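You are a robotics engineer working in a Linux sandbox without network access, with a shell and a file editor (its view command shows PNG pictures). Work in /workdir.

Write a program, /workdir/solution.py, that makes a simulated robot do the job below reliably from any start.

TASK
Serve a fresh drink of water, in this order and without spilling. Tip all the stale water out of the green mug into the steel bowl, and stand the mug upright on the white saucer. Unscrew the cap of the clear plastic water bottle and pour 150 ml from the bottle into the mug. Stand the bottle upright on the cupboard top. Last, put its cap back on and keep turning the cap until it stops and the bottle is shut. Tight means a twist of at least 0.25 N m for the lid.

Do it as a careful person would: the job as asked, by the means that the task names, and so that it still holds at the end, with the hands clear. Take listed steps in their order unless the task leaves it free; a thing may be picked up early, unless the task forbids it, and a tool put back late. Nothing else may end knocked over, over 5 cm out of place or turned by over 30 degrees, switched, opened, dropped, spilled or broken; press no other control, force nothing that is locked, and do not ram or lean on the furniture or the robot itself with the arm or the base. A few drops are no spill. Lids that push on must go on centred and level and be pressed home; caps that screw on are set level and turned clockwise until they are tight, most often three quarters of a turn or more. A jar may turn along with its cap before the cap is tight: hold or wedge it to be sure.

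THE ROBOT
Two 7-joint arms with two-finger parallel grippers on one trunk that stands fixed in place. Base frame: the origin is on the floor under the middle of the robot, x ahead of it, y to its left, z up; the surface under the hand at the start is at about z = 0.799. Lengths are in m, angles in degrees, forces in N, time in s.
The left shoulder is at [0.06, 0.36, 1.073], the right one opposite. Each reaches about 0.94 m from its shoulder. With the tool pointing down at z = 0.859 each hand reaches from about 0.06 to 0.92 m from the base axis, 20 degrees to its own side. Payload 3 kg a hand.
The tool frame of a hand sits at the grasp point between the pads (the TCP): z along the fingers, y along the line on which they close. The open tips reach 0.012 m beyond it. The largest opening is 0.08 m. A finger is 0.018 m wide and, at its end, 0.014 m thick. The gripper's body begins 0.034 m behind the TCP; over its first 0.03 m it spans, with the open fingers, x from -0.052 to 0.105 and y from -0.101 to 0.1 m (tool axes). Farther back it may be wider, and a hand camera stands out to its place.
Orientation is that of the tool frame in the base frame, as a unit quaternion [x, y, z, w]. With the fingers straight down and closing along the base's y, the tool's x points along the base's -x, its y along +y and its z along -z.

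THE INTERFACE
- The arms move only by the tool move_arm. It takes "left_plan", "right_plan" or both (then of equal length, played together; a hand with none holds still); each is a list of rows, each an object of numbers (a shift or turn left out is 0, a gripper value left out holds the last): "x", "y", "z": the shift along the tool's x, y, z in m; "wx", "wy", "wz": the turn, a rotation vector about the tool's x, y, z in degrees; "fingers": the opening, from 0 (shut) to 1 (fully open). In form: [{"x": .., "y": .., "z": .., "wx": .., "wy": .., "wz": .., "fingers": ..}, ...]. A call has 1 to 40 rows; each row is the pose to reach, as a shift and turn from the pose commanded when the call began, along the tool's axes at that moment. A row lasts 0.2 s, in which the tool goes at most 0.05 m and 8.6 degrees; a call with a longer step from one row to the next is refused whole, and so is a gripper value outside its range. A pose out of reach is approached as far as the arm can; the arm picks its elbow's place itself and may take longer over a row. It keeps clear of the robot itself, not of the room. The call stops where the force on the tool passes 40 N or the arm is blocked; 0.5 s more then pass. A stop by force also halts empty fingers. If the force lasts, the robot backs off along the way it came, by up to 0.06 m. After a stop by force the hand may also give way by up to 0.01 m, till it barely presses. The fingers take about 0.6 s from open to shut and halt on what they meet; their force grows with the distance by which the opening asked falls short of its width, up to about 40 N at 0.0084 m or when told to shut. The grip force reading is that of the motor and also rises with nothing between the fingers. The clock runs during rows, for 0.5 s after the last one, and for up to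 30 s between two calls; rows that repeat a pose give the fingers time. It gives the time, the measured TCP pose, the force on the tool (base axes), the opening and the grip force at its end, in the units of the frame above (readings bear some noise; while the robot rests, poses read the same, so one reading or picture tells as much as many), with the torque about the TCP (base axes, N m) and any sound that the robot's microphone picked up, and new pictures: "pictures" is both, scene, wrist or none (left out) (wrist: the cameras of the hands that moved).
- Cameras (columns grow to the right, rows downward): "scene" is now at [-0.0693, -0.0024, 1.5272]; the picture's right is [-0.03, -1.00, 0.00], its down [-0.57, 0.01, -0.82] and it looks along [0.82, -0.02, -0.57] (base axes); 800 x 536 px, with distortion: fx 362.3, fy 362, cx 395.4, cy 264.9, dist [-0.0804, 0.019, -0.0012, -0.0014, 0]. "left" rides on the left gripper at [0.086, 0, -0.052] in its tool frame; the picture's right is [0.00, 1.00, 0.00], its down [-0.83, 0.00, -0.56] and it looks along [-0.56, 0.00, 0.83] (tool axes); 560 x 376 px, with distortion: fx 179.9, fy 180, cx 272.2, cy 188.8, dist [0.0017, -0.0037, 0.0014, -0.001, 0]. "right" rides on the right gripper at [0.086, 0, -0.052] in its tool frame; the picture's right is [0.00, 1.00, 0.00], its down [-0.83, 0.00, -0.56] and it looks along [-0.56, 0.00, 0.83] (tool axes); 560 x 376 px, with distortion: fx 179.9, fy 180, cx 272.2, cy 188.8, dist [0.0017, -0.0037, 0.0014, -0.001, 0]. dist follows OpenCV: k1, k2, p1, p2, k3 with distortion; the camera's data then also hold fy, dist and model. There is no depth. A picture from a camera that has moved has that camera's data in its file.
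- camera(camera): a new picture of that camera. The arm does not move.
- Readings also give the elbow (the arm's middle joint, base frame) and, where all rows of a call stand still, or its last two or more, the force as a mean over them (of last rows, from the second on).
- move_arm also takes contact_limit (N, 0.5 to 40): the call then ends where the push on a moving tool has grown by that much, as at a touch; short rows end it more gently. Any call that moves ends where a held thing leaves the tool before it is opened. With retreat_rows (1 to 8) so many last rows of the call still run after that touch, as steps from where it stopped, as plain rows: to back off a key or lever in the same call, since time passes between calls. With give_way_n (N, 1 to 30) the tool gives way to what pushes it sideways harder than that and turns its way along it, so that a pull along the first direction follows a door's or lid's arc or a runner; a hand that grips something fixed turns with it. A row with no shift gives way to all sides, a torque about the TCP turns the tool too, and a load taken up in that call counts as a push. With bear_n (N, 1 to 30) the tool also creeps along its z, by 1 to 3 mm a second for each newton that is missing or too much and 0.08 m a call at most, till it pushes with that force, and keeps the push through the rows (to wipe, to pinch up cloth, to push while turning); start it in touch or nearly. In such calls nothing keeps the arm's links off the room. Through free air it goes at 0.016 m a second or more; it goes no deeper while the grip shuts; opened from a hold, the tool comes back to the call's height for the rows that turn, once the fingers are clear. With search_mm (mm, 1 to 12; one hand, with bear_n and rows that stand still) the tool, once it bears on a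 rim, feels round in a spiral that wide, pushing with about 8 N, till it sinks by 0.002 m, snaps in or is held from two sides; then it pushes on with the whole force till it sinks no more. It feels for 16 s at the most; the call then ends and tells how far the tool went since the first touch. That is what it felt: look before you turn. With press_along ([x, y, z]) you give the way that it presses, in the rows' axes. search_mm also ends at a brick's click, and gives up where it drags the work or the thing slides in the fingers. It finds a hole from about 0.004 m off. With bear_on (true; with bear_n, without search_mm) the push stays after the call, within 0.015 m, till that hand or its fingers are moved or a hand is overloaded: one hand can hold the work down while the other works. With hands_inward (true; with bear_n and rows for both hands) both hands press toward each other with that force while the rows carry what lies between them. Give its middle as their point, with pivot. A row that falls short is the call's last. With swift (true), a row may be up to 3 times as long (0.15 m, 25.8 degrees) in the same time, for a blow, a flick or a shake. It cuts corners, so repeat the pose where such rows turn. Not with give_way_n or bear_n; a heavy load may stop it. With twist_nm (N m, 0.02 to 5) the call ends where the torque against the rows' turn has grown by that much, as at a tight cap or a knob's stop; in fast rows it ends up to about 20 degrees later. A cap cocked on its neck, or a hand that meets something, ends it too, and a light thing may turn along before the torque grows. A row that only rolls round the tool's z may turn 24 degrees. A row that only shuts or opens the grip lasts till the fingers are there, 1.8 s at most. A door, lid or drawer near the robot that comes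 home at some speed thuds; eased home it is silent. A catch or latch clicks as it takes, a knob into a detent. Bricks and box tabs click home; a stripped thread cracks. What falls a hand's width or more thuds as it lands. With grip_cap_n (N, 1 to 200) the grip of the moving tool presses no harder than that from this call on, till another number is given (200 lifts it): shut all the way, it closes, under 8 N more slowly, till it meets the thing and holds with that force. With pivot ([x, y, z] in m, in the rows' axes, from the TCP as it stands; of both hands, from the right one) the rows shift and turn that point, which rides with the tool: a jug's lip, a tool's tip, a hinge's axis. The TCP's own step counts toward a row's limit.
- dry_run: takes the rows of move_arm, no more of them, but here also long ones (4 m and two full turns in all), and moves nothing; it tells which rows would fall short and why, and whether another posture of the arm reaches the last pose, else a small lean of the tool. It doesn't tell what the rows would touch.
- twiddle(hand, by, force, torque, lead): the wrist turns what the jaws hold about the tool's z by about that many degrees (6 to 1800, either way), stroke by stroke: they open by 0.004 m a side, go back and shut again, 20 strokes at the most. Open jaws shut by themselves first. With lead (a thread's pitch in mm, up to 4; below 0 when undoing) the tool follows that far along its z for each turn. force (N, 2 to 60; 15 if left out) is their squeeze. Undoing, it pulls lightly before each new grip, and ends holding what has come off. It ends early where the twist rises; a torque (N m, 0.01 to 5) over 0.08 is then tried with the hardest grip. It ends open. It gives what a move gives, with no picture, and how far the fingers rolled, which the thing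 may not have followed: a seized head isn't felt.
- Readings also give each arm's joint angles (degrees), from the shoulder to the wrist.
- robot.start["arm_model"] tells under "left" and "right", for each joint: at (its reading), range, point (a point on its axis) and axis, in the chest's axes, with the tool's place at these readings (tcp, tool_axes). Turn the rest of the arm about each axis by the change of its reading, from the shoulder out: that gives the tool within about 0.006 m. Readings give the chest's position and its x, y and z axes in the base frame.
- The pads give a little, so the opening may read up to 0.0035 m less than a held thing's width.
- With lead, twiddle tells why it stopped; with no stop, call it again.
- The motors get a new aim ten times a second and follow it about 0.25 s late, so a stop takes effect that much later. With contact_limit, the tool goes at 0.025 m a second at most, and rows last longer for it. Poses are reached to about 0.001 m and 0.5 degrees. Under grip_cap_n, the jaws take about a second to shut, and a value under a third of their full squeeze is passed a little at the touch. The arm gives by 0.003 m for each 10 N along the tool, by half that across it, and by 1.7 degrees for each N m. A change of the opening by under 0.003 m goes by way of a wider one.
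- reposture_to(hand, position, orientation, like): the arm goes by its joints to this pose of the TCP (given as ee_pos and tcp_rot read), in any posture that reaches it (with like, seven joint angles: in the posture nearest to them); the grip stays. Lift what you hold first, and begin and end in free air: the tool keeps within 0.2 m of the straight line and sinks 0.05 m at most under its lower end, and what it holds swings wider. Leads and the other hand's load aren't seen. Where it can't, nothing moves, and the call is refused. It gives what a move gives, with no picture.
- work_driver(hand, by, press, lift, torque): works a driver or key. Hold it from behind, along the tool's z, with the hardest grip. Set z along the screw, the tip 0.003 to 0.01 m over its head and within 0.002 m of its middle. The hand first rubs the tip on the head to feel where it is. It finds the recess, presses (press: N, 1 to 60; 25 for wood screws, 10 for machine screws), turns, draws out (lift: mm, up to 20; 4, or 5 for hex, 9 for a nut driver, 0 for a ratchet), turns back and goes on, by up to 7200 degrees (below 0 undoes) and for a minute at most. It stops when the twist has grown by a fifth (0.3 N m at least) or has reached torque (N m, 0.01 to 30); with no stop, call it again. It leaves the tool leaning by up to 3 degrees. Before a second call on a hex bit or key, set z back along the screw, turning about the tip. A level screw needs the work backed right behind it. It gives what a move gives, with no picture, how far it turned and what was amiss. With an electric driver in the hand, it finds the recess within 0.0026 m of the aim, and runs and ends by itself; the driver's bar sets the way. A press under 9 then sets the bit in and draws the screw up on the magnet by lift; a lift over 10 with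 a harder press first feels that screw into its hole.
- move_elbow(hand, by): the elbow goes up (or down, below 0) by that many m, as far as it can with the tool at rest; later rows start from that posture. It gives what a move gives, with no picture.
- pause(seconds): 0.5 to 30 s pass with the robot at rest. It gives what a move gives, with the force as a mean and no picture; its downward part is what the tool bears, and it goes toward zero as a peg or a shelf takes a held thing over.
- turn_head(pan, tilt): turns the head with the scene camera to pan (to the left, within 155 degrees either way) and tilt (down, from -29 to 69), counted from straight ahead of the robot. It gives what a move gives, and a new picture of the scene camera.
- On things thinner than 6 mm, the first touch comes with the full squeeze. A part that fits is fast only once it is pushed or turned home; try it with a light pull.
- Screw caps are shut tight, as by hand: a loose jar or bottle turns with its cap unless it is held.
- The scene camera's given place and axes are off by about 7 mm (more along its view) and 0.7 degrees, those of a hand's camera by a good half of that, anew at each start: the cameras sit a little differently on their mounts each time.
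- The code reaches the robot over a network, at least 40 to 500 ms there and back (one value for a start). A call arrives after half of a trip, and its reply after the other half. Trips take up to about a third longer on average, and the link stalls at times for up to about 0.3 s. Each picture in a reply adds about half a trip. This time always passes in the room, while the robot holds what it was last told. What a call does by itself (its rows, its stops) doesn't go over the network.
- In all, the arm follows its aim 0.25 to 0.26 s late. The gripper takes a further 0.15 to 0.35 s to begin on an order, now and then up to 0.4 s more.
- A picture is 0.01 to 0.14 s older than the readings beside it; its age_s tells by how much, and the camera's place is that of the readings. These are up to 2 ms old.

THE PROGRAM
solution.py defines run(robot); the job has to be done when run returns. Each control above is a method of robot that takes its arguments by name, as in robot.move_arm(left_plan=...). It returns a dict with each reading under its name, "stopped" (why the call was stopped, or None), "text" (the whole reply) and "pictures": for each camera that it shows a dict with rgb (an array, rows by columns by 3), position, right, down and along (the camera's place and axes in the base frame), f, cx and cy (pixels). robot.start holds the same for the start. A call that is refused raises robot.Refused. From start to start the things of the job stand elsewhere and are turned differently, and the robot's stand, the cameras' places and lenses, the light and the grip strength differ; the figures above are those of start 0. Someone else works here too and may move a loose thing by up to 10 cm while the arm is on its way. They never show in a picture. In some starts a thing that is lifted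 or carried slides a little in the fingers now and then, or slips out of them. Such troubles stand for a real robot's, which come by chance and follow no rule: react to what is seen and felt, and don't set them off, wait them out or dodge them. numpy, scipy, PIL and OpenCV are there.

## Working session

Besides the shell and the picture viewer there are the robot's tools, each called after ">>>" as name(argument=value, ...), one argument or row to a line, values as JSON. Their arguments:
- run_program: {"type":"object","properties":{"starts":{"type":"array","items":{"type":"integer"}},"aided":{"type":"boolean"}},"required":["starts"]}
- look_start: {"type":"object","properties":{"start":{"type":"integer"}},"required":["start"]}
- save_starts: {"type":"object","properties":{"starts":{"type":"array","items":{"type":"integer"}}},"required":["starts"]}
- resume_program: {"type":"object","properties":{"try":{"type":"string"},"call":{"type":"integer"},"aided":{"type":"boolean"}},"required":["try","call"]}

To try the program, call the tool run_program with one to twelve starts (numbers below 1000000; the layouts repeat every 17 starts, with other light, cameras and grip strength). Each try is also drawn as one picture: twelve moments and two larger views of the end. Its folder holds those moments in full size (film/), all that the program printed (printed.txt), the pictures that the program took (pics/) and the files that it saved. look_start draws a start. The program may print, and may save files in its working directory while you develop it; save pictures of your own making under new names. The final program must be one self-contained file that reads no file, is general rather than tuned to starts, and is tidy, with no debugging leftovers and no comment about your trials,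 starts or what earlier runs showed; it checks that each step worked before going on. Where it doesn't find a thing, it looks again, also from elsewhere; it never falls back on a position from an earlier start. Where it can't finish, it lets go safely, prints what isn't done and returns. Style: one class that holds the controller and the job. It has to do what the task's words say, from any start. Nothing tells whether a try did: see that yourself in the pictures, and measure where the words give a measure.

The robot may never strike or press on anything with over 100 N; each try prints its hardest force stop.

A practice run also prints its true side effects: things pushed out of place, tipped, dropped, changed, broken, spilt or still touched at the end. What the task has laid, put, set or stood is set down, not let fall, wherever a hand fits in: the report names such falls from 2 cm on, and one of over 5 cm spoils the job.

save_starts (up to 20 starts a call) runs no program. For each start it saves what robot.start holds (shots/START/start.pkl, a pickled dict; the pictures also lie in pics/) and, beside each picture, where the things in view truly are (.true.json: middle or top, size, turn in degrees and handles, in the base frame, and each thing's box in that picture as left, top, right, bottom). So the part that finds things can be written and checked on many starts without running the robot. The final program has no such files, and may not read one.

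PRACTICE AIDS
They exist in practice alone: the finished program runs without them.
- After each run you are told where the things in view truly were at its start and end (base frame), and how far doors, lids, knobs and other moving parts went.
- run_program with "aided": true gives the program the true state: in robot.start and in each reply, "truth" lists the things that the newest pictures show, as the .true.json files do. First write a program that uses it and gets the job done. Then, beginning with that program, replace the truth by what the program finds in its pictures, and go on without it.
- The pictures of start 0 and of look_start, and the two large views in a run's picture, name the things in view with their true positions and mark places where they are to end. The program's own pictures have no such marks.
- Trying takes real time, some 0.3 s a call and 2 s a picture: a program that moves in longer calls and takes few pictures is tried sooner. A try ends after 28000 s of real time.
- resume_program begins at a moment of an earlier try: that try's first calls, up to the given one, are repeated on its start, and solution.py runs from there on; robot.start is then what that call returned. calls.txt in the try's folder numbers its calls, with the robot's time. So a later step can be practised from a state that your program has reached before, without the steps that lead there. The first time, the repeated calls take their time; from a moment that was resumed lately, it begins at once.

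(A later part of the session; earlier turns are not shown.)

View /workdir/dev/v/e016.png

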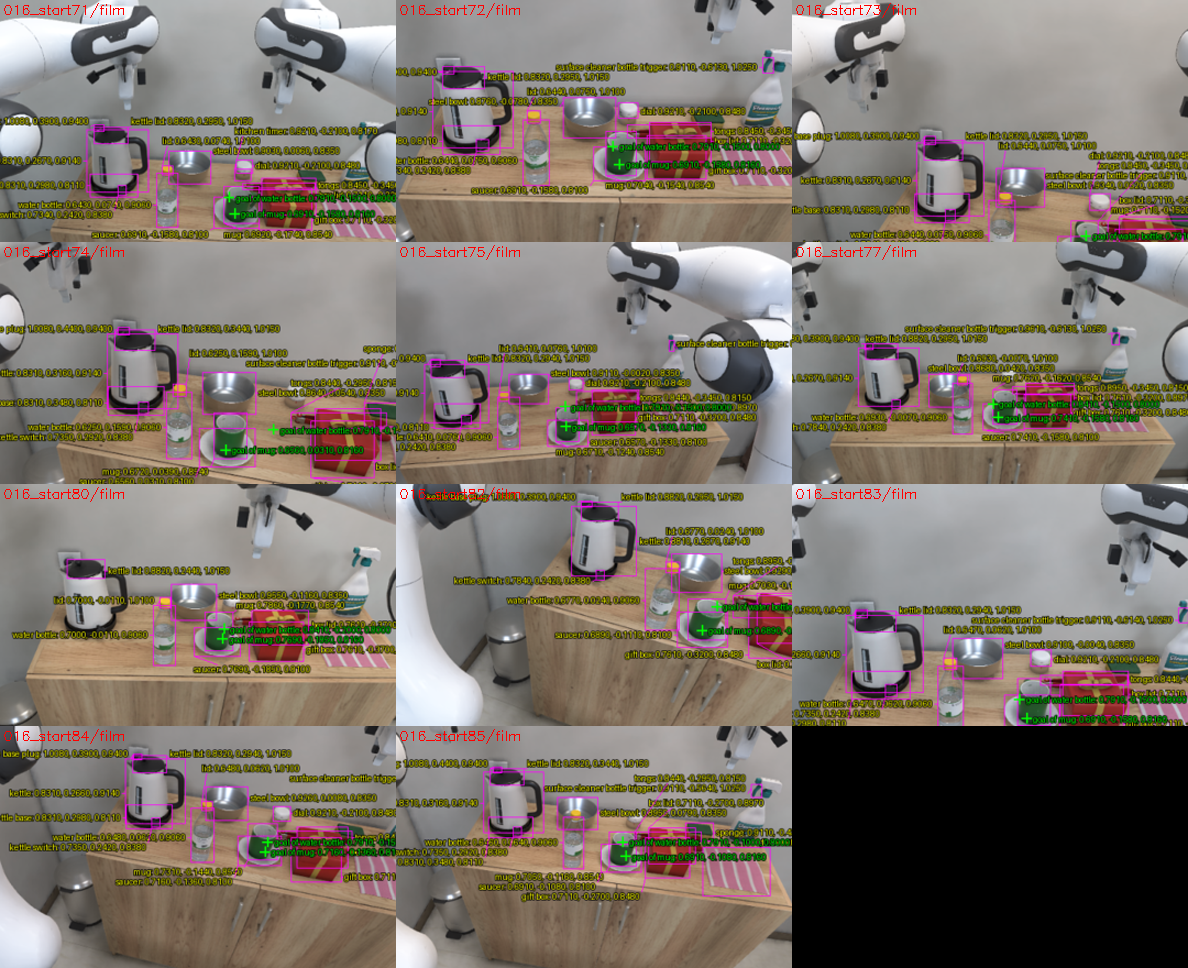

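>>> run_program(
  starts=[76,78,79,86,87,88,89,90,91,92,93,94],
)

```text
start 76: the program ran to its end; ended at 710 s after 274 calls; force stops 0; side effects: none; picture: runs/020_start76/film.png
truly, at the start (base frame, m): mug middle [0.666, 0.012, 0.847], turned 144.0 degrees; steel bowl middle [0.917, -0.027, 0.835], turned -139.0 degrees; saucer middle [0.691, -0.158, 0.81], turned -90.0 degrees; water bottle middle [0.625, 0.348, 0.906], turned -17.0 degrees; cupboard top top [0.791, -0.15, 0.8], turned -90.0 degrees; lid middle [0.625, 0.348, 1.01], turned -18.0 degrees; box lid middle [0.711, -0.32, 0.897], turned -90.0 degrees; kettle lid middle [0.832, 0.295, 1.015], turned to -0.0 degrees (shut 0.0, open 82.0); gift box middle [0.711, -0.32, 0.848], turned -90.0 degrees
truly, at the end (base frame, m): mug middle [0.71, -0.152, 0.854], turned 18.0 degrees; steel bowl middle [0.917, -0.027, 0.835], turned -139.0 degrees; saucer middle [0.691, -0.158, 0.81], turned -90.0 degrees; water bottle middle [0.647, 0.075, 0.906], turned -36.0 degrees; cupboard top top [0.791, -0.15, 0.8], turned -90.0 degrees; kettle lid middle [0.832, 0.295, 1.015], turned to -0.0 degrees (shut 0.0, open 82.0); box lid middle [0.711, -0.32, 0.897], turned -90.0 degrees; gift box middle [0.711, -0.32, 0.848], turned -90.0 degrees; surface cleaner bottle trigger middle [0.911, -0.613, 1.025], turned to -0.0 degrees (shut 0.0, open 20.0); kettle middle [0.831, 0.267, 0.914], turned -90.0 degrees; kettle base plug middle [1.008, 0.39, 0.94], turned -90.0 degrees; tongs middle [0.845, -0.345, 0.815], turned -90.0 degrees; kettle switch middle [0.734, 0.242, 0.838], turned to 0.0 degrees (shut 0.0, open 14.0); dial middle [0.921, -0.21, 0.848], turned to 0.0 degrees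 (shut 0.0, open 355.0); lid middle [0.647, 0.075, 1.01], turned 51.0 degrees; kettle base middle [0.831, 0.298, 0.811], turned -90.0 degrees
truly, parts that move: kettle lid turns from 0 (shut) to 82 (open) degrees: -0 at the start, -0 to -0 on the way, -0 at the end; dial turns from 0 (shut) to 355 (open) degrees: 0 at the start, 0 to 0 on the way, 0 at the end; kettle switch turns from 0 (shut) to 14 (open) degrees: 0 at the start, 0 to 0 on the way, 0 at the end; left cupboard door turns from 0 (shut) to 108 (open) degrees: 0 at the start, 0 to 0 on the way, 0 at the end; surface cleaner bottle trigger turns from 0 (shut) to 20 (open) degrees: -0 at the start, -0 to -0 on the way, -0 at the end
By its weight, the bottle has given 146 ml.

start 78: the program ran to its end; ended at 741 s after 304 calls; force stops 0; side effects: none; picture: runs/020_start78/film.png
truly, at the start (base frame, m): mug middle [0.634, 0.054, 0.847], turned -140.0 degrees; steel bowl middle [0.875, 0.016, 0.835], turned -177.0 degrees; saucer middle [0.647, -0.126, 0.81], turned -172.0 degrees; water bottle middle [0.661, 0.301, 0.906], turned -145.0 degrees; cupboard top top [0.791, -0.15, 0.8], turned -90.0 degrees; lid middle [0.661, 0.301, 1.01], turned -145.0 degrees; box lid middle [0.711, -0.32, 0.897], turned -90.0 degrees; gift box middle [0.711, -0.32, 0.848], turned -90.0 degrees; kettle lid middle [0.832, 0.295, 1.015], turned to -0.0 degrees (shut 0.0, open 82.0)
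truly, at the end (base frame, m): mug middle [0.657, -0.136, 0.854], turned -34.0 degrees; steel bowl middle [0.875, 0.016, 0.835], turned -177.0 degrees; saucer middle [0.647, -0.126, 0.81], turned -172.0 degrees; water bottle middle [0.645, 0.068, 0.906], turned -165.0 degrees; cupboard top top [0.791, -0.15, 0.8], turned -90.0 degrees; kettle lid middle [0.832, 0.295, 1.015], turned to -0.0 degrees (shut 0.0, open 82.0); lid middle [0.645, 0.068, 1.01], turned -59.0 degrees; box lid middle [0.711, -0.32, 0.897], turned -90.0 degrees; kettle middle [0.831, 0.267, 0.914], turned -90.0 degrees; kettle switch middle [0.734, 0.242, 0.838], turned to 0.0 degrees (shut 0.0, open 14.0); gift box middle [0.711, -0.32, 0.848], turned -90.0 degrees; dial middle [0.921, -0.21, 0.848], turned to 0.0 degrees (shut 0.0, open 355.0); tongs middle [0.845, -0.345, 0.815], turned -90.0 degrees; kettle base middle [0.831, 0.298, 0.811], turned -90.0 degrees; kettle base plug middle [1.008, 0.39, 0.94], turned -90.0 degrees; kitchen timer middle [0.921, -0.21, 0.817], turned -90.0 degrees
truly, parts that move: kettle lid turns from 0 (shut) to 82 (open) degrees: -0 at the start, -0 to -0 on the way, -0 at the end; dial turns from 0 (shut) to 355 (open) degrees: 0 at the start, 0 to 0 on the way, 0 at the end; kettle switch turns from 0 (shut) to 14 (open) degrees: 0 at the start, 0 to 0 on the way, 0 at the end; left cupboard door turns from 0 (shut) to 108 (open) degrees: 0 at the start, 0 to 0 on the way, 0 at the end; surface cleaner bottle trigger turns from 0 (shut) to 20 (open) degrees: -0 at the start, -0 to -0 on the way, -0 at the end
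Trouble: the bottle has slid too far in the fingers
By its weight, the bottle has given 145 ml.

start 79: the program ran to its end; ended at 684 s after 271 calls; force stops 0; side effects: none; picture: runs/020_start79/film.png
truly, at the start (base frame, m): mug middle [0.627, 0.046, 0.847], turned 14.0 degrees; steel bowl middle [0.879, 0.02, 0.835], turned -176.0 degrees; saucer middle [0.691, -0.108, 0.81], turned -90.0 degrees; water bottle middle [0.641, 0.29, 0.906], turned 92.0 degrees; cupboard top top [0.791, -0.1, 0.8], turned -90.0 degrees; lid middle [0.641, 0.29, 1.01], turned 92.0 degrees; box lid middle [0.711, -0.27, 0.897], turned -90.0 degrees; gift box middle [0.711, -0.27, 0.848], turned -90.0 degrees; kettle lid middle [0.832, 0.344, 1.015], turned to -0.0 degrees (shut 0.0, open 82.0); dial middle [0.921, -0.16, 0.848], turned to 0.0 degrees (shut 0.0, open 355.0); tongs middle [0.844, -0.295, 0.815], turned -90.0 degrees
truly, at the end (base frame, m): mug middle [0.712, -0.108, 0.854], turned -5.0 degrees; steel bowl middle [0.879, 0.02, 0.835], turned -176.0 degrees; saucer middle [0.691, -0.108, 0.81], turned -90.0 degrees; water bottle middle [0.647, 0.077, 0.906], turned 73.0 degrees; cupboard top top [0.791, -0.1, 0.8], turned -90.0 degrees; kettle lid middle [0.832, 0.344, 1.015], turned to -0.0 degrees (shut 0.0, open 82.0); box lid middle [0.711, -0.27, 0.897], turned -90.0 degrees; surface cleaner bottle trigger middle [0.911, -0.564, 1.025], turned to -0.0 degrees (shut 0.0, open 20.0); kettle middle [0.831, 0.316, 0.914], turned -90.0 degrees; gift box middle [0.711, -0.27, 0.848], turned -90.0 degrees; kettle base plug middle [1.008, 0.44, 0.94], turned -90.0 degrees; kettle switch middle [0.735, 0.292, 0.838], turned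 to 0.0 degrees (shut 0.0, open 14.0); tongs middle [0.844, -0.295, 0.815], turned -90.0 degrees; kettle base middle [0.831, 0.348, 0.811], turned -90.0 degrees; lid middle [0.647, 0.077, 1.01], turned -179.0 degrees; sponge middle [0.911, -0.43, 0.816]
truly, parts that move: kettle lid turns from 0 (shut) to 82 (open) degrees: -0 at the start, -0 to -0 on the way, -0 at the end; dial turns from 0 (shut) to 355 (open) degrees: 0 at the start, 0 to 0 on the way, 0 at the end; kettle switch turns from 0 (shut) to 14 (open) degrees: 0 at the start, 0 to 0 on the way, 0 at the end; left cupboard door turns from 0 (shut) to 108 (open) degrees: 0 at the start, 0 to 0 on the way, 0 at the end; surface cleaner bottle trigger turns from 0 (shut) to 20 (open) degrees: -0 at the start, -0 to -0 on the way, -0 at the end
By its weight, the bottle has given 148 ml.

start 86: the program ran to its end; ended at 759 s after 307 calls; force stops 0; side effects: none; picture: runs/020_start86/film.png
truly, at the start (base frame, m): mug middle [0.626, 0.003, 0.847], turned -112.0 degrees; steel bowl middle [0.915, -0.042, 0.835], turned -34.0 degrees; saucer middle [0.691, -0.158, 0.81], turned -90.0 degrees; water bottle middle [0.626, 0.26, 0.906], turned -2.0 degrees; cupboard top top [0.791, -0.15, 0.8], turned -90.0 degrees; lid middle [0.626, 0.26, 1.01], turned -2.0 degrees; kettle lid middle [0.832, 0.294, 1.015], turned to -0.0 degrees (shut 0.0, open 82.0); kettle switch middle [0.735, 0.242, 0.838], turned to 0.0 degrees (shut 0.0, open 14.0); box lid middle [0.711, -0.32, 0.897], turned -90.0 degrees; kettle middle [0.831, 0.266, 0.914], turned -90.0 degrees
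truly, at the end (base frame, m): mug middle [0.708, -0.17, 0.854], turned -42.0 degrees; steel bowl middle [0.915, -0.042, 0.835], turned -34.0 degrees; saucer middle [0.691, -0.158, 0.81], turned -90.0 degrees; water bottle middle [0.645, 0.066, 0.906], turned -6.0 degrees; cupboard top top [0.791, -0.15, 0.8], turned -90.0 degrees; kettle lid middle [0.832, 0.294, 1.015], turned to -0.0 degrees (shut 0.0, open 82.0); box lid middle [0.711, -0.32, 0.897], turned -90.0 degrees; gift box middle [0.711, -0.32, 0.848], turned -90.0 degrees; surface cleaner bottle trigger middle [0.911, -0.614, 1.025], turned to -0.0 degrees (shut 0.0, open 20.0); kettle middle [0.831, 0.266, 0.914], turned -90.0 degrees; kettle base plug middle [1.008, 0.39, 0.94], turned -90.0 degrees; tongs middle [0.844, -0.345, 0.815], turned -90.0 degrees; kettle switch middle [0.735, 0.242, 0.838], turned to 0.0 degrees (shut 0.0, open 14.0); dial middle [0.921, -0.21, 0.848], turned to 0.0 degrees (shut 0.0, open 355.0); kettle base middle [0.831, 0.298, 0.811], turned -90.0 degrees; lid middle [0.645, 0.066, 1.01], turned 104.0 degrees
truly, parts that move: kettle lid turns from 0 (shut) to 82 (open) degrees: -0 at the start, -0 to -0 on the way, -0 at the end; kettle switch turns from 0 (shut) to 14 (open) degrees: 0 at the start, 0 to 0 on the way, 0 at the end; dial turns from 0 (shut) to 355 (open) degrees: 0 at the start, 0 to 0 on the way, 0 at the end; left cupboard door turns from 0 (shut) to 108 (open) degrees: 0 at the start, 0 to 0 on the way, 0 at the end; surface cleaner bottle trigger turns from 0 (shut) to 20 (open) degrees: -0 at the start, -0 to -0 on the way, -0 at the end
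By its weight, the bottle has given 159 ml.

start 87: the program ran to its end; ended at 730 s after 292 calls; force stops 0; side effects: none; picture: runs/020_start87/film.png
truly, at the start (base frame, m): mug middle [0.77, 0.07, 0.847], turned -103.0 degrees; steel bowl middle [0.937, 0.034, 0.835], turned 175.0 degrees; saucer middle [0.668, -0.136, 0.81], turned -98.0 degrees; water bottle middle [0.674, 0.252, 0.906], turned -145.0 degrees; cupboard top top [0.791, -0.15, 0.8], turned -90.0 degrees; lid middle [0.674, 0.252, 1.01], turned -145.0 degrees; box lid middle [0.711, -0.32, 0.897], turned -90.0 degrees; gift box middle [0.711, -0.32, 0.848], turned -90.0 degrees; kettle lid middle [0.832, 0.295, 1.015], turned to -0.0 degrees (shut 0.0, open 82.0)
truly, at the end (base frame, m): mug middle [0.684, -0.144, 0.854], turned -37.0 degrees; steel bowl middle [0.937, 0.034, 0.835], turned 175.0 degrees; saucer middle [0.668, -0.136, 0.81], turned -98.0 degrees; water bottle middle [0.651, 0.07, 0.906], turned -164.0 degrees; cupboard top top [0.791, -0.15, 0.8], turned -90.0 degrees; kettle lid middle [0.832, 0.295, 1.015], turned to -0.0 degrees (shut 0.0, open 82.0); box lid middle [0.711, -0.32, 0.897], turned -90.0 degrees; gift box middle [0.711, -0.32, 0.848], turned -90.0 degrees; surface cleaner bottle trigger middle [0.911, -0.613, 1.025], turned to -0.0 degrees (shut 0.0, open 20.0); kettle middle [0.831, 0.267, 0.914], turned -90.0 degrees; kettle base plug middle [1.008, 0.39, 0.94], turned -90.0 degrees; tongs middle [0.845, -0.345, 0.815], turned -90.0 degrees; kettle switch middle [0.734, 0.242, 0.838], turned to 0.0 degrees (shut 0.0, open 14.0); dial middle [0.921, -0.21, 0.848], turned to 0.0 degrees (shut 0.0, open 355.0); kettle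 base middle [0.831, 0.298, 0.811], turned -90.0 degrees; lid middle [0.651, 0.07, 1.01], turned -75.0 degrees
truly, parts that move: kettle lid turns from 0 (shut) to 82 (open) degrees: -0 at the start, -0 to -0 on the way, -0 at the end; dial turns from 0 (shut) to 355 (open) degrees: 0 at the start, 0 to 0 on the way, 0 at the end; kettle switch turns from 0 (shut) to 14 (open) degrees: 0 at the start, 0 to 0 on the way, 0 at the end; left cupboard door turns from 0 (shut) to 108 (open) degrees: 0 at the start, 0 to 0 on the way, 0 at the end; surface cleaner bottle trigger turns from 0 (shut) to 20 (open) degrees: -0 at the start, -0 to -0 on the way, -0 at the end
By its weight, the bottle has given 151 ml.

start 88: the program ran to its end; ended at 647 s after 254 calls; force stops 0; side effects: none; picture: runs/020_start88/film.png
truly, at the start (base frame, m): mug middle [0.653, 0.141, 0.847], turned -50.0 degrees; steel bowl middle [0.903, 0.006, 0.835], turned -64.0 degrees; saucer middle [0.691, -0.158, 0.81], turned -90.0 degrees; water bottle middle [0.668, 0.357, 0.906], turned 172.0 degrees; cupboard top top [0.791, -0.15, 0.8], turned -90.0 degrees; lid middle [0.668, 0.357, 1.01], turned 172.0 degrees; box lid middle [0.711, -0.32, 0.897], turned -90.0 degrees; gift box middle [0.711, -0.32, 0.848], turned -90.0 degrees
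truly, at the end (base frame, m): mug middle [0.698, -0.175, 0.854], turned -69.0 degrees; steel bowl middle [0.903, 0.006, 0.835], turned -63.0 degrees; saucer middle [0.691, -0.158, 0.81], turned -90.0 degrees; water bottle middle [0.651, 0.062, 0.906], turned 145.0 degrees; cupboard top top [0.791, -0.15, 0.8], turned -90.0 degrees; kettle lid middle [0.832, 0.295, 1.015], turned to -0.0 degrees (shut 0.0, open 82.0); box lid middle [0.711, -0.32, 0.897], turned -90.0 degrees; gift box middle [0.711, -0.32, 0.848], turned -90.0 degrees; surface cleaner bottle trigger middle [0.911, -0.613, 1.025], turned to -0.0 degrees (shut 0.0, open 20.0); kettle middle [0.831, 0.267, 0.914], turned -90.0 degrees; kettle base plug middle [1.008, 0.39, 0.94], turned -90.0 degrees; tongs middle [0.845, -0.345, 0.815], turned -90.0 degrees; kettle switch middle [0.734, 0.242, 0.838], turned to 0.0 degrees (shut 0.0, open 14.0); dial middle [0.921, -0.21, 0.848], turned to 0.0 degrees (shut 0.0, open 355.0); kettle base middle [0.831, 0.298, 0.811], turned -90.0 degrees; lid middle [0.651, 0.062, 1.01], turned -103.0 degrees
truly, parts that move: dial turns from 0 (shut) to 355 (open) degrees: 0 at the start, 0 to 0 on the way, 0 at the end; kettle lid turns from 0 (shut) to 82 (open) degrees: -0 at the start, -0 to -0 on the way, -0 at the end; kettle switch turns from 0 (shut) to 14 (open) degrees: 0 at the start, 0 to 0 on the way, 0 at the end; left cupboard door turns from 0 (shut) to 108 (open) degrees: 0 at the start, 0 to 0 on the way, 0 at the end; surface cleaner bottle trigger turns from 0 (shut) to 20 (open) degrees: -0 at the start, -0 to -0 on the way, -0 at the end
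By its weight, the bottle has given 147 ml.

start 89: the program ran to its end; ended at 644 s after 264 calls; force stops 0; side effects: none; picture: runs/020_start89/film.png
truly, at the start (base frame, m): mug middle [0.692, -0.017, 0.847], turned 166.0 degrees; steel bowl middle [0.876, -0.078, 0.835], turned -85.0 degrees; saucer middle [0.691, -0.158, 0.81], turned -90.0 degrees; water bottle middle [0.659, 0.187, 0.906], turned -72.0 degrees; cupboard top top [0.791, -0.15, 0.8], turned -90.0 degrees; lid middle [0.659, 0.187, 1.01], turned -73.0 degrees; kettle lid middle [0.832, 0.295, 1.015], turned to -0.0 degrees (shut 0.0, open 82.0); box lid middle [0.711, -0.32, 0.897], turned -90.0 degrees; gift box middle [0.711, -0.32, 0.848], turned -90.0 degrees; kettle switch middle [0.734, 0.242, 0.838], turned to 0.0 degrees (shut 0.0, open 14.0); kettle middle [0.831, 0.267, 0.914], turned -90.0 degrees
truly, at the end (base frame, m): mug middle [0.712, -0.152, 0.854], turned 13.0 degrees; steel bowl middle [0.876, -0.078, 0.835], turned -85.0 degrees; saucer middle [0.691, -0.158, 0.81], turned -90.0 degrees; water bottle middle [0.646, 0.078, 0.906], turned -85.0 degrees; cupboard top top [0.791, -0.15, 0.8], turned -90.0 degrees; kettle lid middle [0.832, 0.295, 1.015], turned to -0.0 degrees (shut 0.0, open 82.0); box lid middle [0.711, -0.32, 0.897], turned -90.0 degrees; gift box middle [0.711, -0.32, 0.848], turned -90.0 degrees; surface cleaner bottle trigger middle [0.911, -0.613, 1.025], turned to -0.0 degrees (shut 0.0, open 20.0); kettle middle [0.831, 0.267, 0.914], turned -90.0 degrees; kettle base plug middle [1.008, 0.39, 0.94], turned -90.0 degrees; tongs middle [0.845, -0.345, 0.815], turned -90.0 degrees; kettle switch middle [0.734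, 0.242, 0.838], turned to 0.0 degrees (shut 0.0, open 14.0); dial middle [0.921, -0.21, 0.848], turned to 0.0 degrees (shut 0.0, open 355.0); lid middle [0.646, 0.078, 1.01], turned 24.0 degrees; kettle base middle [0.831, 0.298, 0.811], turned -90.0 degrees
truly, parts that move: kettle lid turns from 0 (shut) to 82 (open) degrees: -0 at the start, -0 to -0 on the way, -0 at the end; kettle switch turns from 0 (shut) to 14 (open) degrees: 0 at the start, 0 to 0 on the way, 0 at the end; dial turns from 0 (shut) to 355 (open) degrees: 0 at the start, 0 to 0 on the way, 0 at the end; left cupboard door turns from 0 (shut) to 108 (open) degrees: 0 at the start, 0 to 0 on the way, 0 at the end; surface cleaner bottle trigger turns from 0 (shut) to 20 (open) degrees: -0 at the start, -0 to -0 on the way, -0 at the end
By its weight, the bottle has given 145 ml.

start 90: the program ran to its end; ended at 716 s after 297 calls; force stops 0; side effects: none; picture: runs/020_start90/film.png
truly, at the start (base frame, m): mug middle [0.702, 0.0, 0.847], turned 180.0 degrees; steel bowl middle [0.934, 0.052, 0.835], turned -4.0 degrees; saucer middle [0.691, -0.158, 0.81], turned -90.0 degrees; water bottle middle [0.657, 0.119, 0.906], turned 54.0 degrees; cupboard top top [0.791, -0.15, 0.8], turned -90.0 degrees; lid middle [0.657, 0.119, 1.01], turned 54.0 degrees; kettle lid middle [0.832, 0.295, 1.015], turned to -0.0 degrees (shut 0.0, open 82.0); kettle switch middle [0.734, 0.242, 0.838], turned to 0.0 degrees (shut 0.0, open 14.0); kettle middle [0.831, 0.267, 0.914], turned -90.0 degrees; box lid middle [0.711, -0.32, 0.897], turned -90.0 degrees; gift box middle [0.711, -0.32, 0.848], turned -90.0 degrees; kettle base middle [0.831, 0.298, 0.811],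 turned -90.0 degrees
truly, at the end (base frame, m): mug middle [0.708, -0.155, 0.854], turned 18.0 degrees; steel bowl middle [0.934, 0.052, 0.835], turned -4.0 degrees; saucer middle [0.691, -0.158, 0.81], turned -90.0 degrees; water bottle middle [0.642, 0.076, 0.906], turned 55.0 degrees; cupboard top top [0.791, -0.15, 0.8], turned -90.0 degrees; kettle lid middle [0.832, 0.295, 1.015], turned to -0.0 degrees (shut 0.0, open 82.0); box lid middle [0.711, -0.32, 0.897], turned -90.0 degrees; gift box middle [0.711, -0.32, 0.848], turned -90.0 degrees; surface cleaner bottle trigger middle [0.911, -0.613, 1.025], turned to -0.0 degrees (shut 0.0, open 20.0); kettle middle [0.831, 0.267, 0.914], turned -90.0 degrees; kettle base plug middle [1.008, 0.39, 0.94], turned -90.0 degrees; tongs middle [0.845, -0.345, 0.815], turned -90.0 degrees; kettle switch middle [0.734, 0.242, 0.838], turned to 0.0 degrees (shut 0.0, open 14.0); dial middle [0.921, -0.21, 0.848], turned to 0.0 degrees (shut 0.0, open 355.0); lid middle [0.642, 0.076, 1.01], turned 164.0 degrees; kettle base middle [0.831, 0.298, 0.811], turned -90.0 degrees
truly, parts that move: kettle lid turns from 0 (shut) to 82 (open) degrees: -0 at the start, -0 to -0 on the way, -0 at the end; kettle switch turns from 0 (shut) to 14 (open) degrees: 0 at the start, 0 to 0 on the way, 0 at the end; dial turns from 0 (shut) to 355 (open) degrees: 0 at the start, 0 to 0 on the way, 0 at the end; surface cleaner bottle trigger turns from 0 (shut) to 20 (open) degrees: -0 at the start, -0 to -0 on the way, -0 at the end; left cupboard door turns from 0 (shut) to 108 (open) degrees: 0 at the start, 0 to 0 on the way, 0 at the end
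By its weight, the bottle has given 159 ml.

start 91: the program ran to its end; ended at 764 s after 292 calls; force stops 0; side effects: none; picture: runs/020_start91/film.png
truly, at the start (base frame, m): mug middle [0.609, 0.262, 0.847], turned 95.0 degrees; steel bowl middle [0.864, 0.054, 0.835], turned 92.0 degrees; saucer middle [0.656, 0.031, 0.81], turned -119.0 degrees; water bottle middle [0.619, 0.402, 0.906], turned 132.0 degrees; cupboard top top [0.791, -0.1, 0.8], turned -90.0 degrees; lid middle [0.619, 0.402, 1.01], turned 132.0 degrees; kettle lid middle [0.832, 0.345, 1.015], turned to -0.0 degrees (shut 0.0, open 82.0); box lid middle [0.711, -0.27, 0.897], turned -90.0 degrees
truly, at the end (base frame, m): mug middle [0.671, 0.043, 0.854], turned 37.0 degrees; steel bowl middle [0.864, 0.054, 0.835], turned 92.0 degrees; saucer middle [0.656, 0.031, 0.81], turned -119.0 degrees; water bottle middle [0.621, 0.161, 0.906], turned 108.0 degrees; cupboard top top [0.791, -0.1, 0.8], turned -90.0 degrees; kettle lid middle [0.832, 0.345, 1.015], turned to -0.0 degrees (shut 0.0, open 82.0); box lid middle [0.711, -0.27, 0.897], turned -90.0 degrees; surface cleaner bottle trigger middle [0.911, -0.563, 1.025], turned to -0.0 degrees (shut 0.0, open 20.0); kettle middle [0.831, 0.317, 0.914], turned -90.0 degrees; lid middle [0.621, 0.161, 1.01], turned -180.0 degrees; gift box middle [0.711, -0.27, 0.848], turned -90.0 degrees; kettle base plug middle [1.008, 0.44, 0.94], turned -90.0 degrees; kettle switch middle [0.734, 0.292, 0.838], turned to 0.0 degrees (shut 0.0, open 14.0); tongs middle [0.845, -0.295, 0.815], turned -90.0 degrees; kettle base middle [0.831, 0.348, 0.811], turned -90.0 degrees; sponge middle [0.911, -0.43, 0.816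]
truly, parts that move: kettle lid turns from 0 (shut) to 82 (open) degrees: -0 at the start, -0 to -0 on the way, -0 at the end; dial turns from 0 (shut) to 355 (open) degrees: 0 at the start, 0 to 0 on the way, 0 at the end; kettle switch turns from 0 (shut) to 14 (open) degrees: 0 at the start, 0 to 0 on the way, 0 at the end; left cupboard door turns from 0 (shut) to 108 (open) degrees: 0 at the start, 0 to 0 on the way, 0 at the end; surface cleaner bottle trigger turns from 0 (shut) to 20 (open) degrees: -0 at the start, -0 to -0 on the way, -0 at the end
By its weight, the bottle has given 152 ml.

start 92: the program ran to its end; ended at 889 s after 355 calls; force stops 0; side effects: none; picture: runs/020_start92/film.png
truly, at the start (base frame, m): mug middle [0.643, 0.203, 0.847], turned 171.0 degrees; steel bowl middle [0.911, -0.002, 0.835], turned -56.0 degrees; saucer middle [0.657, -0.133, 0.81], turned 180.0 degrees; water bottle middle [0.615, 0.096, 0.906], turned 160.0 degrees; cupboard top top [0.791, -0.15, 0.8], turned -90.0 degrees; lid middle [0.615, 0.096, 1.01], turned 160.0 degrees; kettle lid middle [0.832, 0.295, 1.015], turned to -0.0 degrees (shut 0.0, open 82.0); box lid middle [0.711, -0.32, 0.897], turned -90.0 degrees; kettle switch middle [0.734, 0.242, 0.838], turned to 0.0 degrees (shut 0.0, open 14.0); kettle middle [0.831, 0.267, 0.914], turned -90.0 degrees; gift box middle [0.711, -0.32, 0.848], turned -90.0 degrees
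truly, at the end (base frame, m): mug middle [0.67, -0.127, 0.854], turned 16.0 degrees; steel bowl middle [0.911, -0.002, 0.835], turned -56.0 degrees; saucer middle [0.657, -0.133, 0.81], turned 180.0 degrees; water bottle middle [0.646, 0.063, 0.906], turned 145.0 degrees; cupboard top top [0.791, -0.15, 0.8], turned -90.0 degrees; kettle lid middle [0.832, 0.295, 1.015], turned to -0.0 degrees (shut 0.0, open 82.0); box lid middle [0.711, -0.32, 0.897], turned -90.0 degrees; gift box middle [0.711, -0.32, 0.848], turned -90.0 degrees; surface cleaner bottle trigger middle [0.911, -0.613, 1.025], turned to -0.0 degrees (shut 0.0, open 20.0); kettle middle [0.831, 0.267, 0.914], turned -90.0 degrees; kettle base plug middle [1.008, 0.39, 0.94], turned -90.0 degrees; tongs middle [0.845, -0.345, 0.815], turned -90.0 degrees; kettle switch middle [0.734, 0.242, 0.838], turned to 0.0 degrees (shut 0.0, open 14.0); dial middle [0.921, -0.21, 0.848], turned to 0.0 degrees (shut 0.0, open 355.0); kettle base middle [0.831, 0.298, 0.811], turned -90.0 degrees; lid middle [0.646, 0.063, 1.01], turned -92.0 degrees
truly, parts that move: kettle lid turns from 0 (shut) to 82 (open) degrees: -0 at the start, -0 to -0 on the way, -0 at the end; kettle switch turns from 0 (shut) to 14 (open) degrees: 0 at the start, 0 to 0 on the way, 0 at the end; dial turns from 0 (shut) to 355 (open) degrees: 0 at the start, 0 to 0 on the way, 0 at the end; surface cleaner bottle trigger turns from 0 (shut) to 20 (open) degrees: -0 at the start, -0 to -0 on the way, -0 at the end; left cupboard door turns from 0 (shut) to 108 (open) degrees: 0 at the start, 0 to 0 on the way, 0 at the end
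Trouble: the mug has slid too far in the fingers
Trouble: the mug is no longer where it was
Trouble: the mug is no longer where it was
Trouble: the mug is no longer where it was
By its weight, the bottle has given 147 ml.

start 93: the program ran to its end; ended at 708 s after 290 calls; force stops 0; side effects: none; picture: runs/020_start93/film.png
truly, at the start (base frame, m): mug middle [0.666, 0.012, 0.847], turned 144.0 degrees; steel bowl middle [0.917, -0.027, 0.835], turned -139.0 degrees; saucer middle [0.691, -0.158, 0.81], turned -90.0 degrees; water bottle middle [0.625, 0.348, 0.906], turned -17.0 degrees; cupboard top top [0.791, -0.15, 0.8], turned -90.0 degrees; lid middle [0.625, 0.348, 1.01], turned -18.0 degrees; box lid middle [0.711, -0.32, 0.897], turned -90.0 degrees; kettle lid middle [0.832, 0.295, 1.015], turned to -0.0 degrees (shut 0.0, open 82.0); gift box middle [0.711, -0.32, 0.848], turned -90.0 degrees
truly, at the end (base frame, m): mug middle [0.706, -0.155, 0.854], turned 18.0 degrees; steel bowl middle [0.917, -0.027, 0.835], turned -139.0 degrees; saucer middle [0.691, -0.158, 0.81], turned -90.0 degrees; water bottle middle [0.648, 0.063, 0.906], turned -35.0 degrees; cupboard top top [0.791, -0.15, 0.8], turned -90.0 degrees; kettle lid middle [0.832, 0.295, 1.015], turned to -0.0 degrees (shut 0.0, open 82.0); box lid middle [0.711, -0.32, 0.897], turned -90.0 degrees; gift box middle [0.711, -0.32, 0.848], turned -90.0 degrees; surface cleaner bottle trigger middle [0.911, -0.613, 1.025], turned to -0.0 degrees (shut 0.0, open 20.0); kettle middle [0.831, 0.267, 0.914], turned -90.0 degrees; kettle base plug middle [1.008, 0.39, 0.94], turned -90.0 degrees; tongs middle [0.845, -0.345, 0.815], turned -90.0 degrees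; kettle switch middle [0.734, 0.242, 0.838], turned to 0.0 degrees (shut 0.0, open 14.0); dial middle [0.921, -0.21, 0.848], turned to 0.0 degrees (shut 0.0, open 355.0); kettle base middle [0.831, 0.298, 0.811], turned -90.0 degrees; lid middle [0.648, 0.063, 1.01], turned 75.0 degrees
truly, parts that move: kettle lid turns from 0 (shut) to 82 (open) degrees: -0 at the start, -0 to -0 on the way, -0 at the end; dial turns from 0 (shut) to 355 (open) degrees: 0 at the start, 0 to 0 on the way, 0 at the end; kettle switch turns from 0 (shut) to 14 (open) degrees: 0 at the start, 0 to 0 on the way, 0 at the end; left cupboard door turns from 0 (shut) to 108 (open) degrees: 0 at the start, 0 to 0 on the way, 0 at the end; surface cleaner bottle trigger turns from 0 (shut) to 20 (open) degrees: -0 at the start, -0 to -0 on the way, -0 at the end
By its weight, the bottle has given 159 ml.

start 94: the program ran to its end; ended at 681 s after 253 calls; force stops 0; side effects: none; picture: runs/020_start94/film.png
truly, at the start (base frame, m): mug middle [0.889, -0.114, 0.847], turned 4.0 degrees; steel bowl middle [0.868, 0.042, 0.835], turned -78.0 degrees; saucer middle [0.741, -0.158, 0.81], turned -90.0 degrees; water bottle middle [0.667, 0.197, 0.906], turned -103.0 degrees; cupboard top top [0.841, -0.15, 0.8], turned -90.0 degrees; lid middle [0.667, 0.197, 1.01], turned -103.0 degrees; kettle lid middle [0.882, 0.295, 1.015], turned to -0.0 degrees (shut 0.0, open 82.0); box lid middle [0.761, -0.32, 0.897], turned -90.0 degrees; gift box middle [0.761, -0.32, 0.848], turned -90.0 degrees; kettle switch middle [0.784, 0.242, 0.838], turned to 0.0 degrees (shut 0.0, open 14.0); kettle middle [0.881, 0.267, 0.914], turned -90.0 degrees
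truly, at the end (base frame, m): mug middle [0.758, -0.161, 0.854], turned -15.0 degrees; steel bowl middle [0.868, 0.042, 0.835], turned -78.0 degrees; saucer middle [0.741, -0.158, 0.81], turned -90.0 degrees; water bottle middle [0.695, -0.007, 0.906], turned -123.0 degrees; cupboard top top [0.841, -0.15, 0.8], turned -90.0 degrees; kettle lid middle [0.882, 0.295, 1.015], turned to -0.0 degrees (shut 0.0, open 82.0); box lid middle [0.761, -0.32, 0.897], turned -90.0 degrees; gift box middle [0.761, -0.32, 0.848], turned -90.0 degrees; lid middle [0.695, -0.007, 1.01], turned -25.0 degrees; kettle middle [0.881, 0.267, 0.914], turned -90.0 degrees; surface cleaner bottle trigger middle [0.961, -0.613, 1.025], turned to -0.0 degrees (shut 0.0, open 20.0); tongs middle [0.895, -0.345, 0.815], turned -90.0 degrees; kettle base plug middle [1.058, 0.39, 0.94], turned -90.0 degrees; kettle switch middle [0.784, 0.242, 0.838], turned to 0.0 degrees (shut 0.0, open 14.0)
truly, parts that move: kettle lid turns from 0 (shut) to 82 (open) degrees: -0 at the start, -0 to -0 on the way, -0 at the end; kettle switch turns from 0 (shut) to 14 (open) degrees: 0 at the start, 0 to 0 on the way, 0 at the end; dial turns from 0 (shut) to 355 (open) degrees: 0 at the start, 0 to 0 on the way, 0 at the end; left cupboard door turns from 0 (shut) to 108 (open) degrees: 0 at the start, 0 to 0 on the way, 0 at the end; surface cleaner bottle trigger turns from 0 (shut) to 20 (open) degrees: -0 at the start, -0 to -0 on the way, -0 at the end
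By its weight, the bottle has given 146 ml.
```

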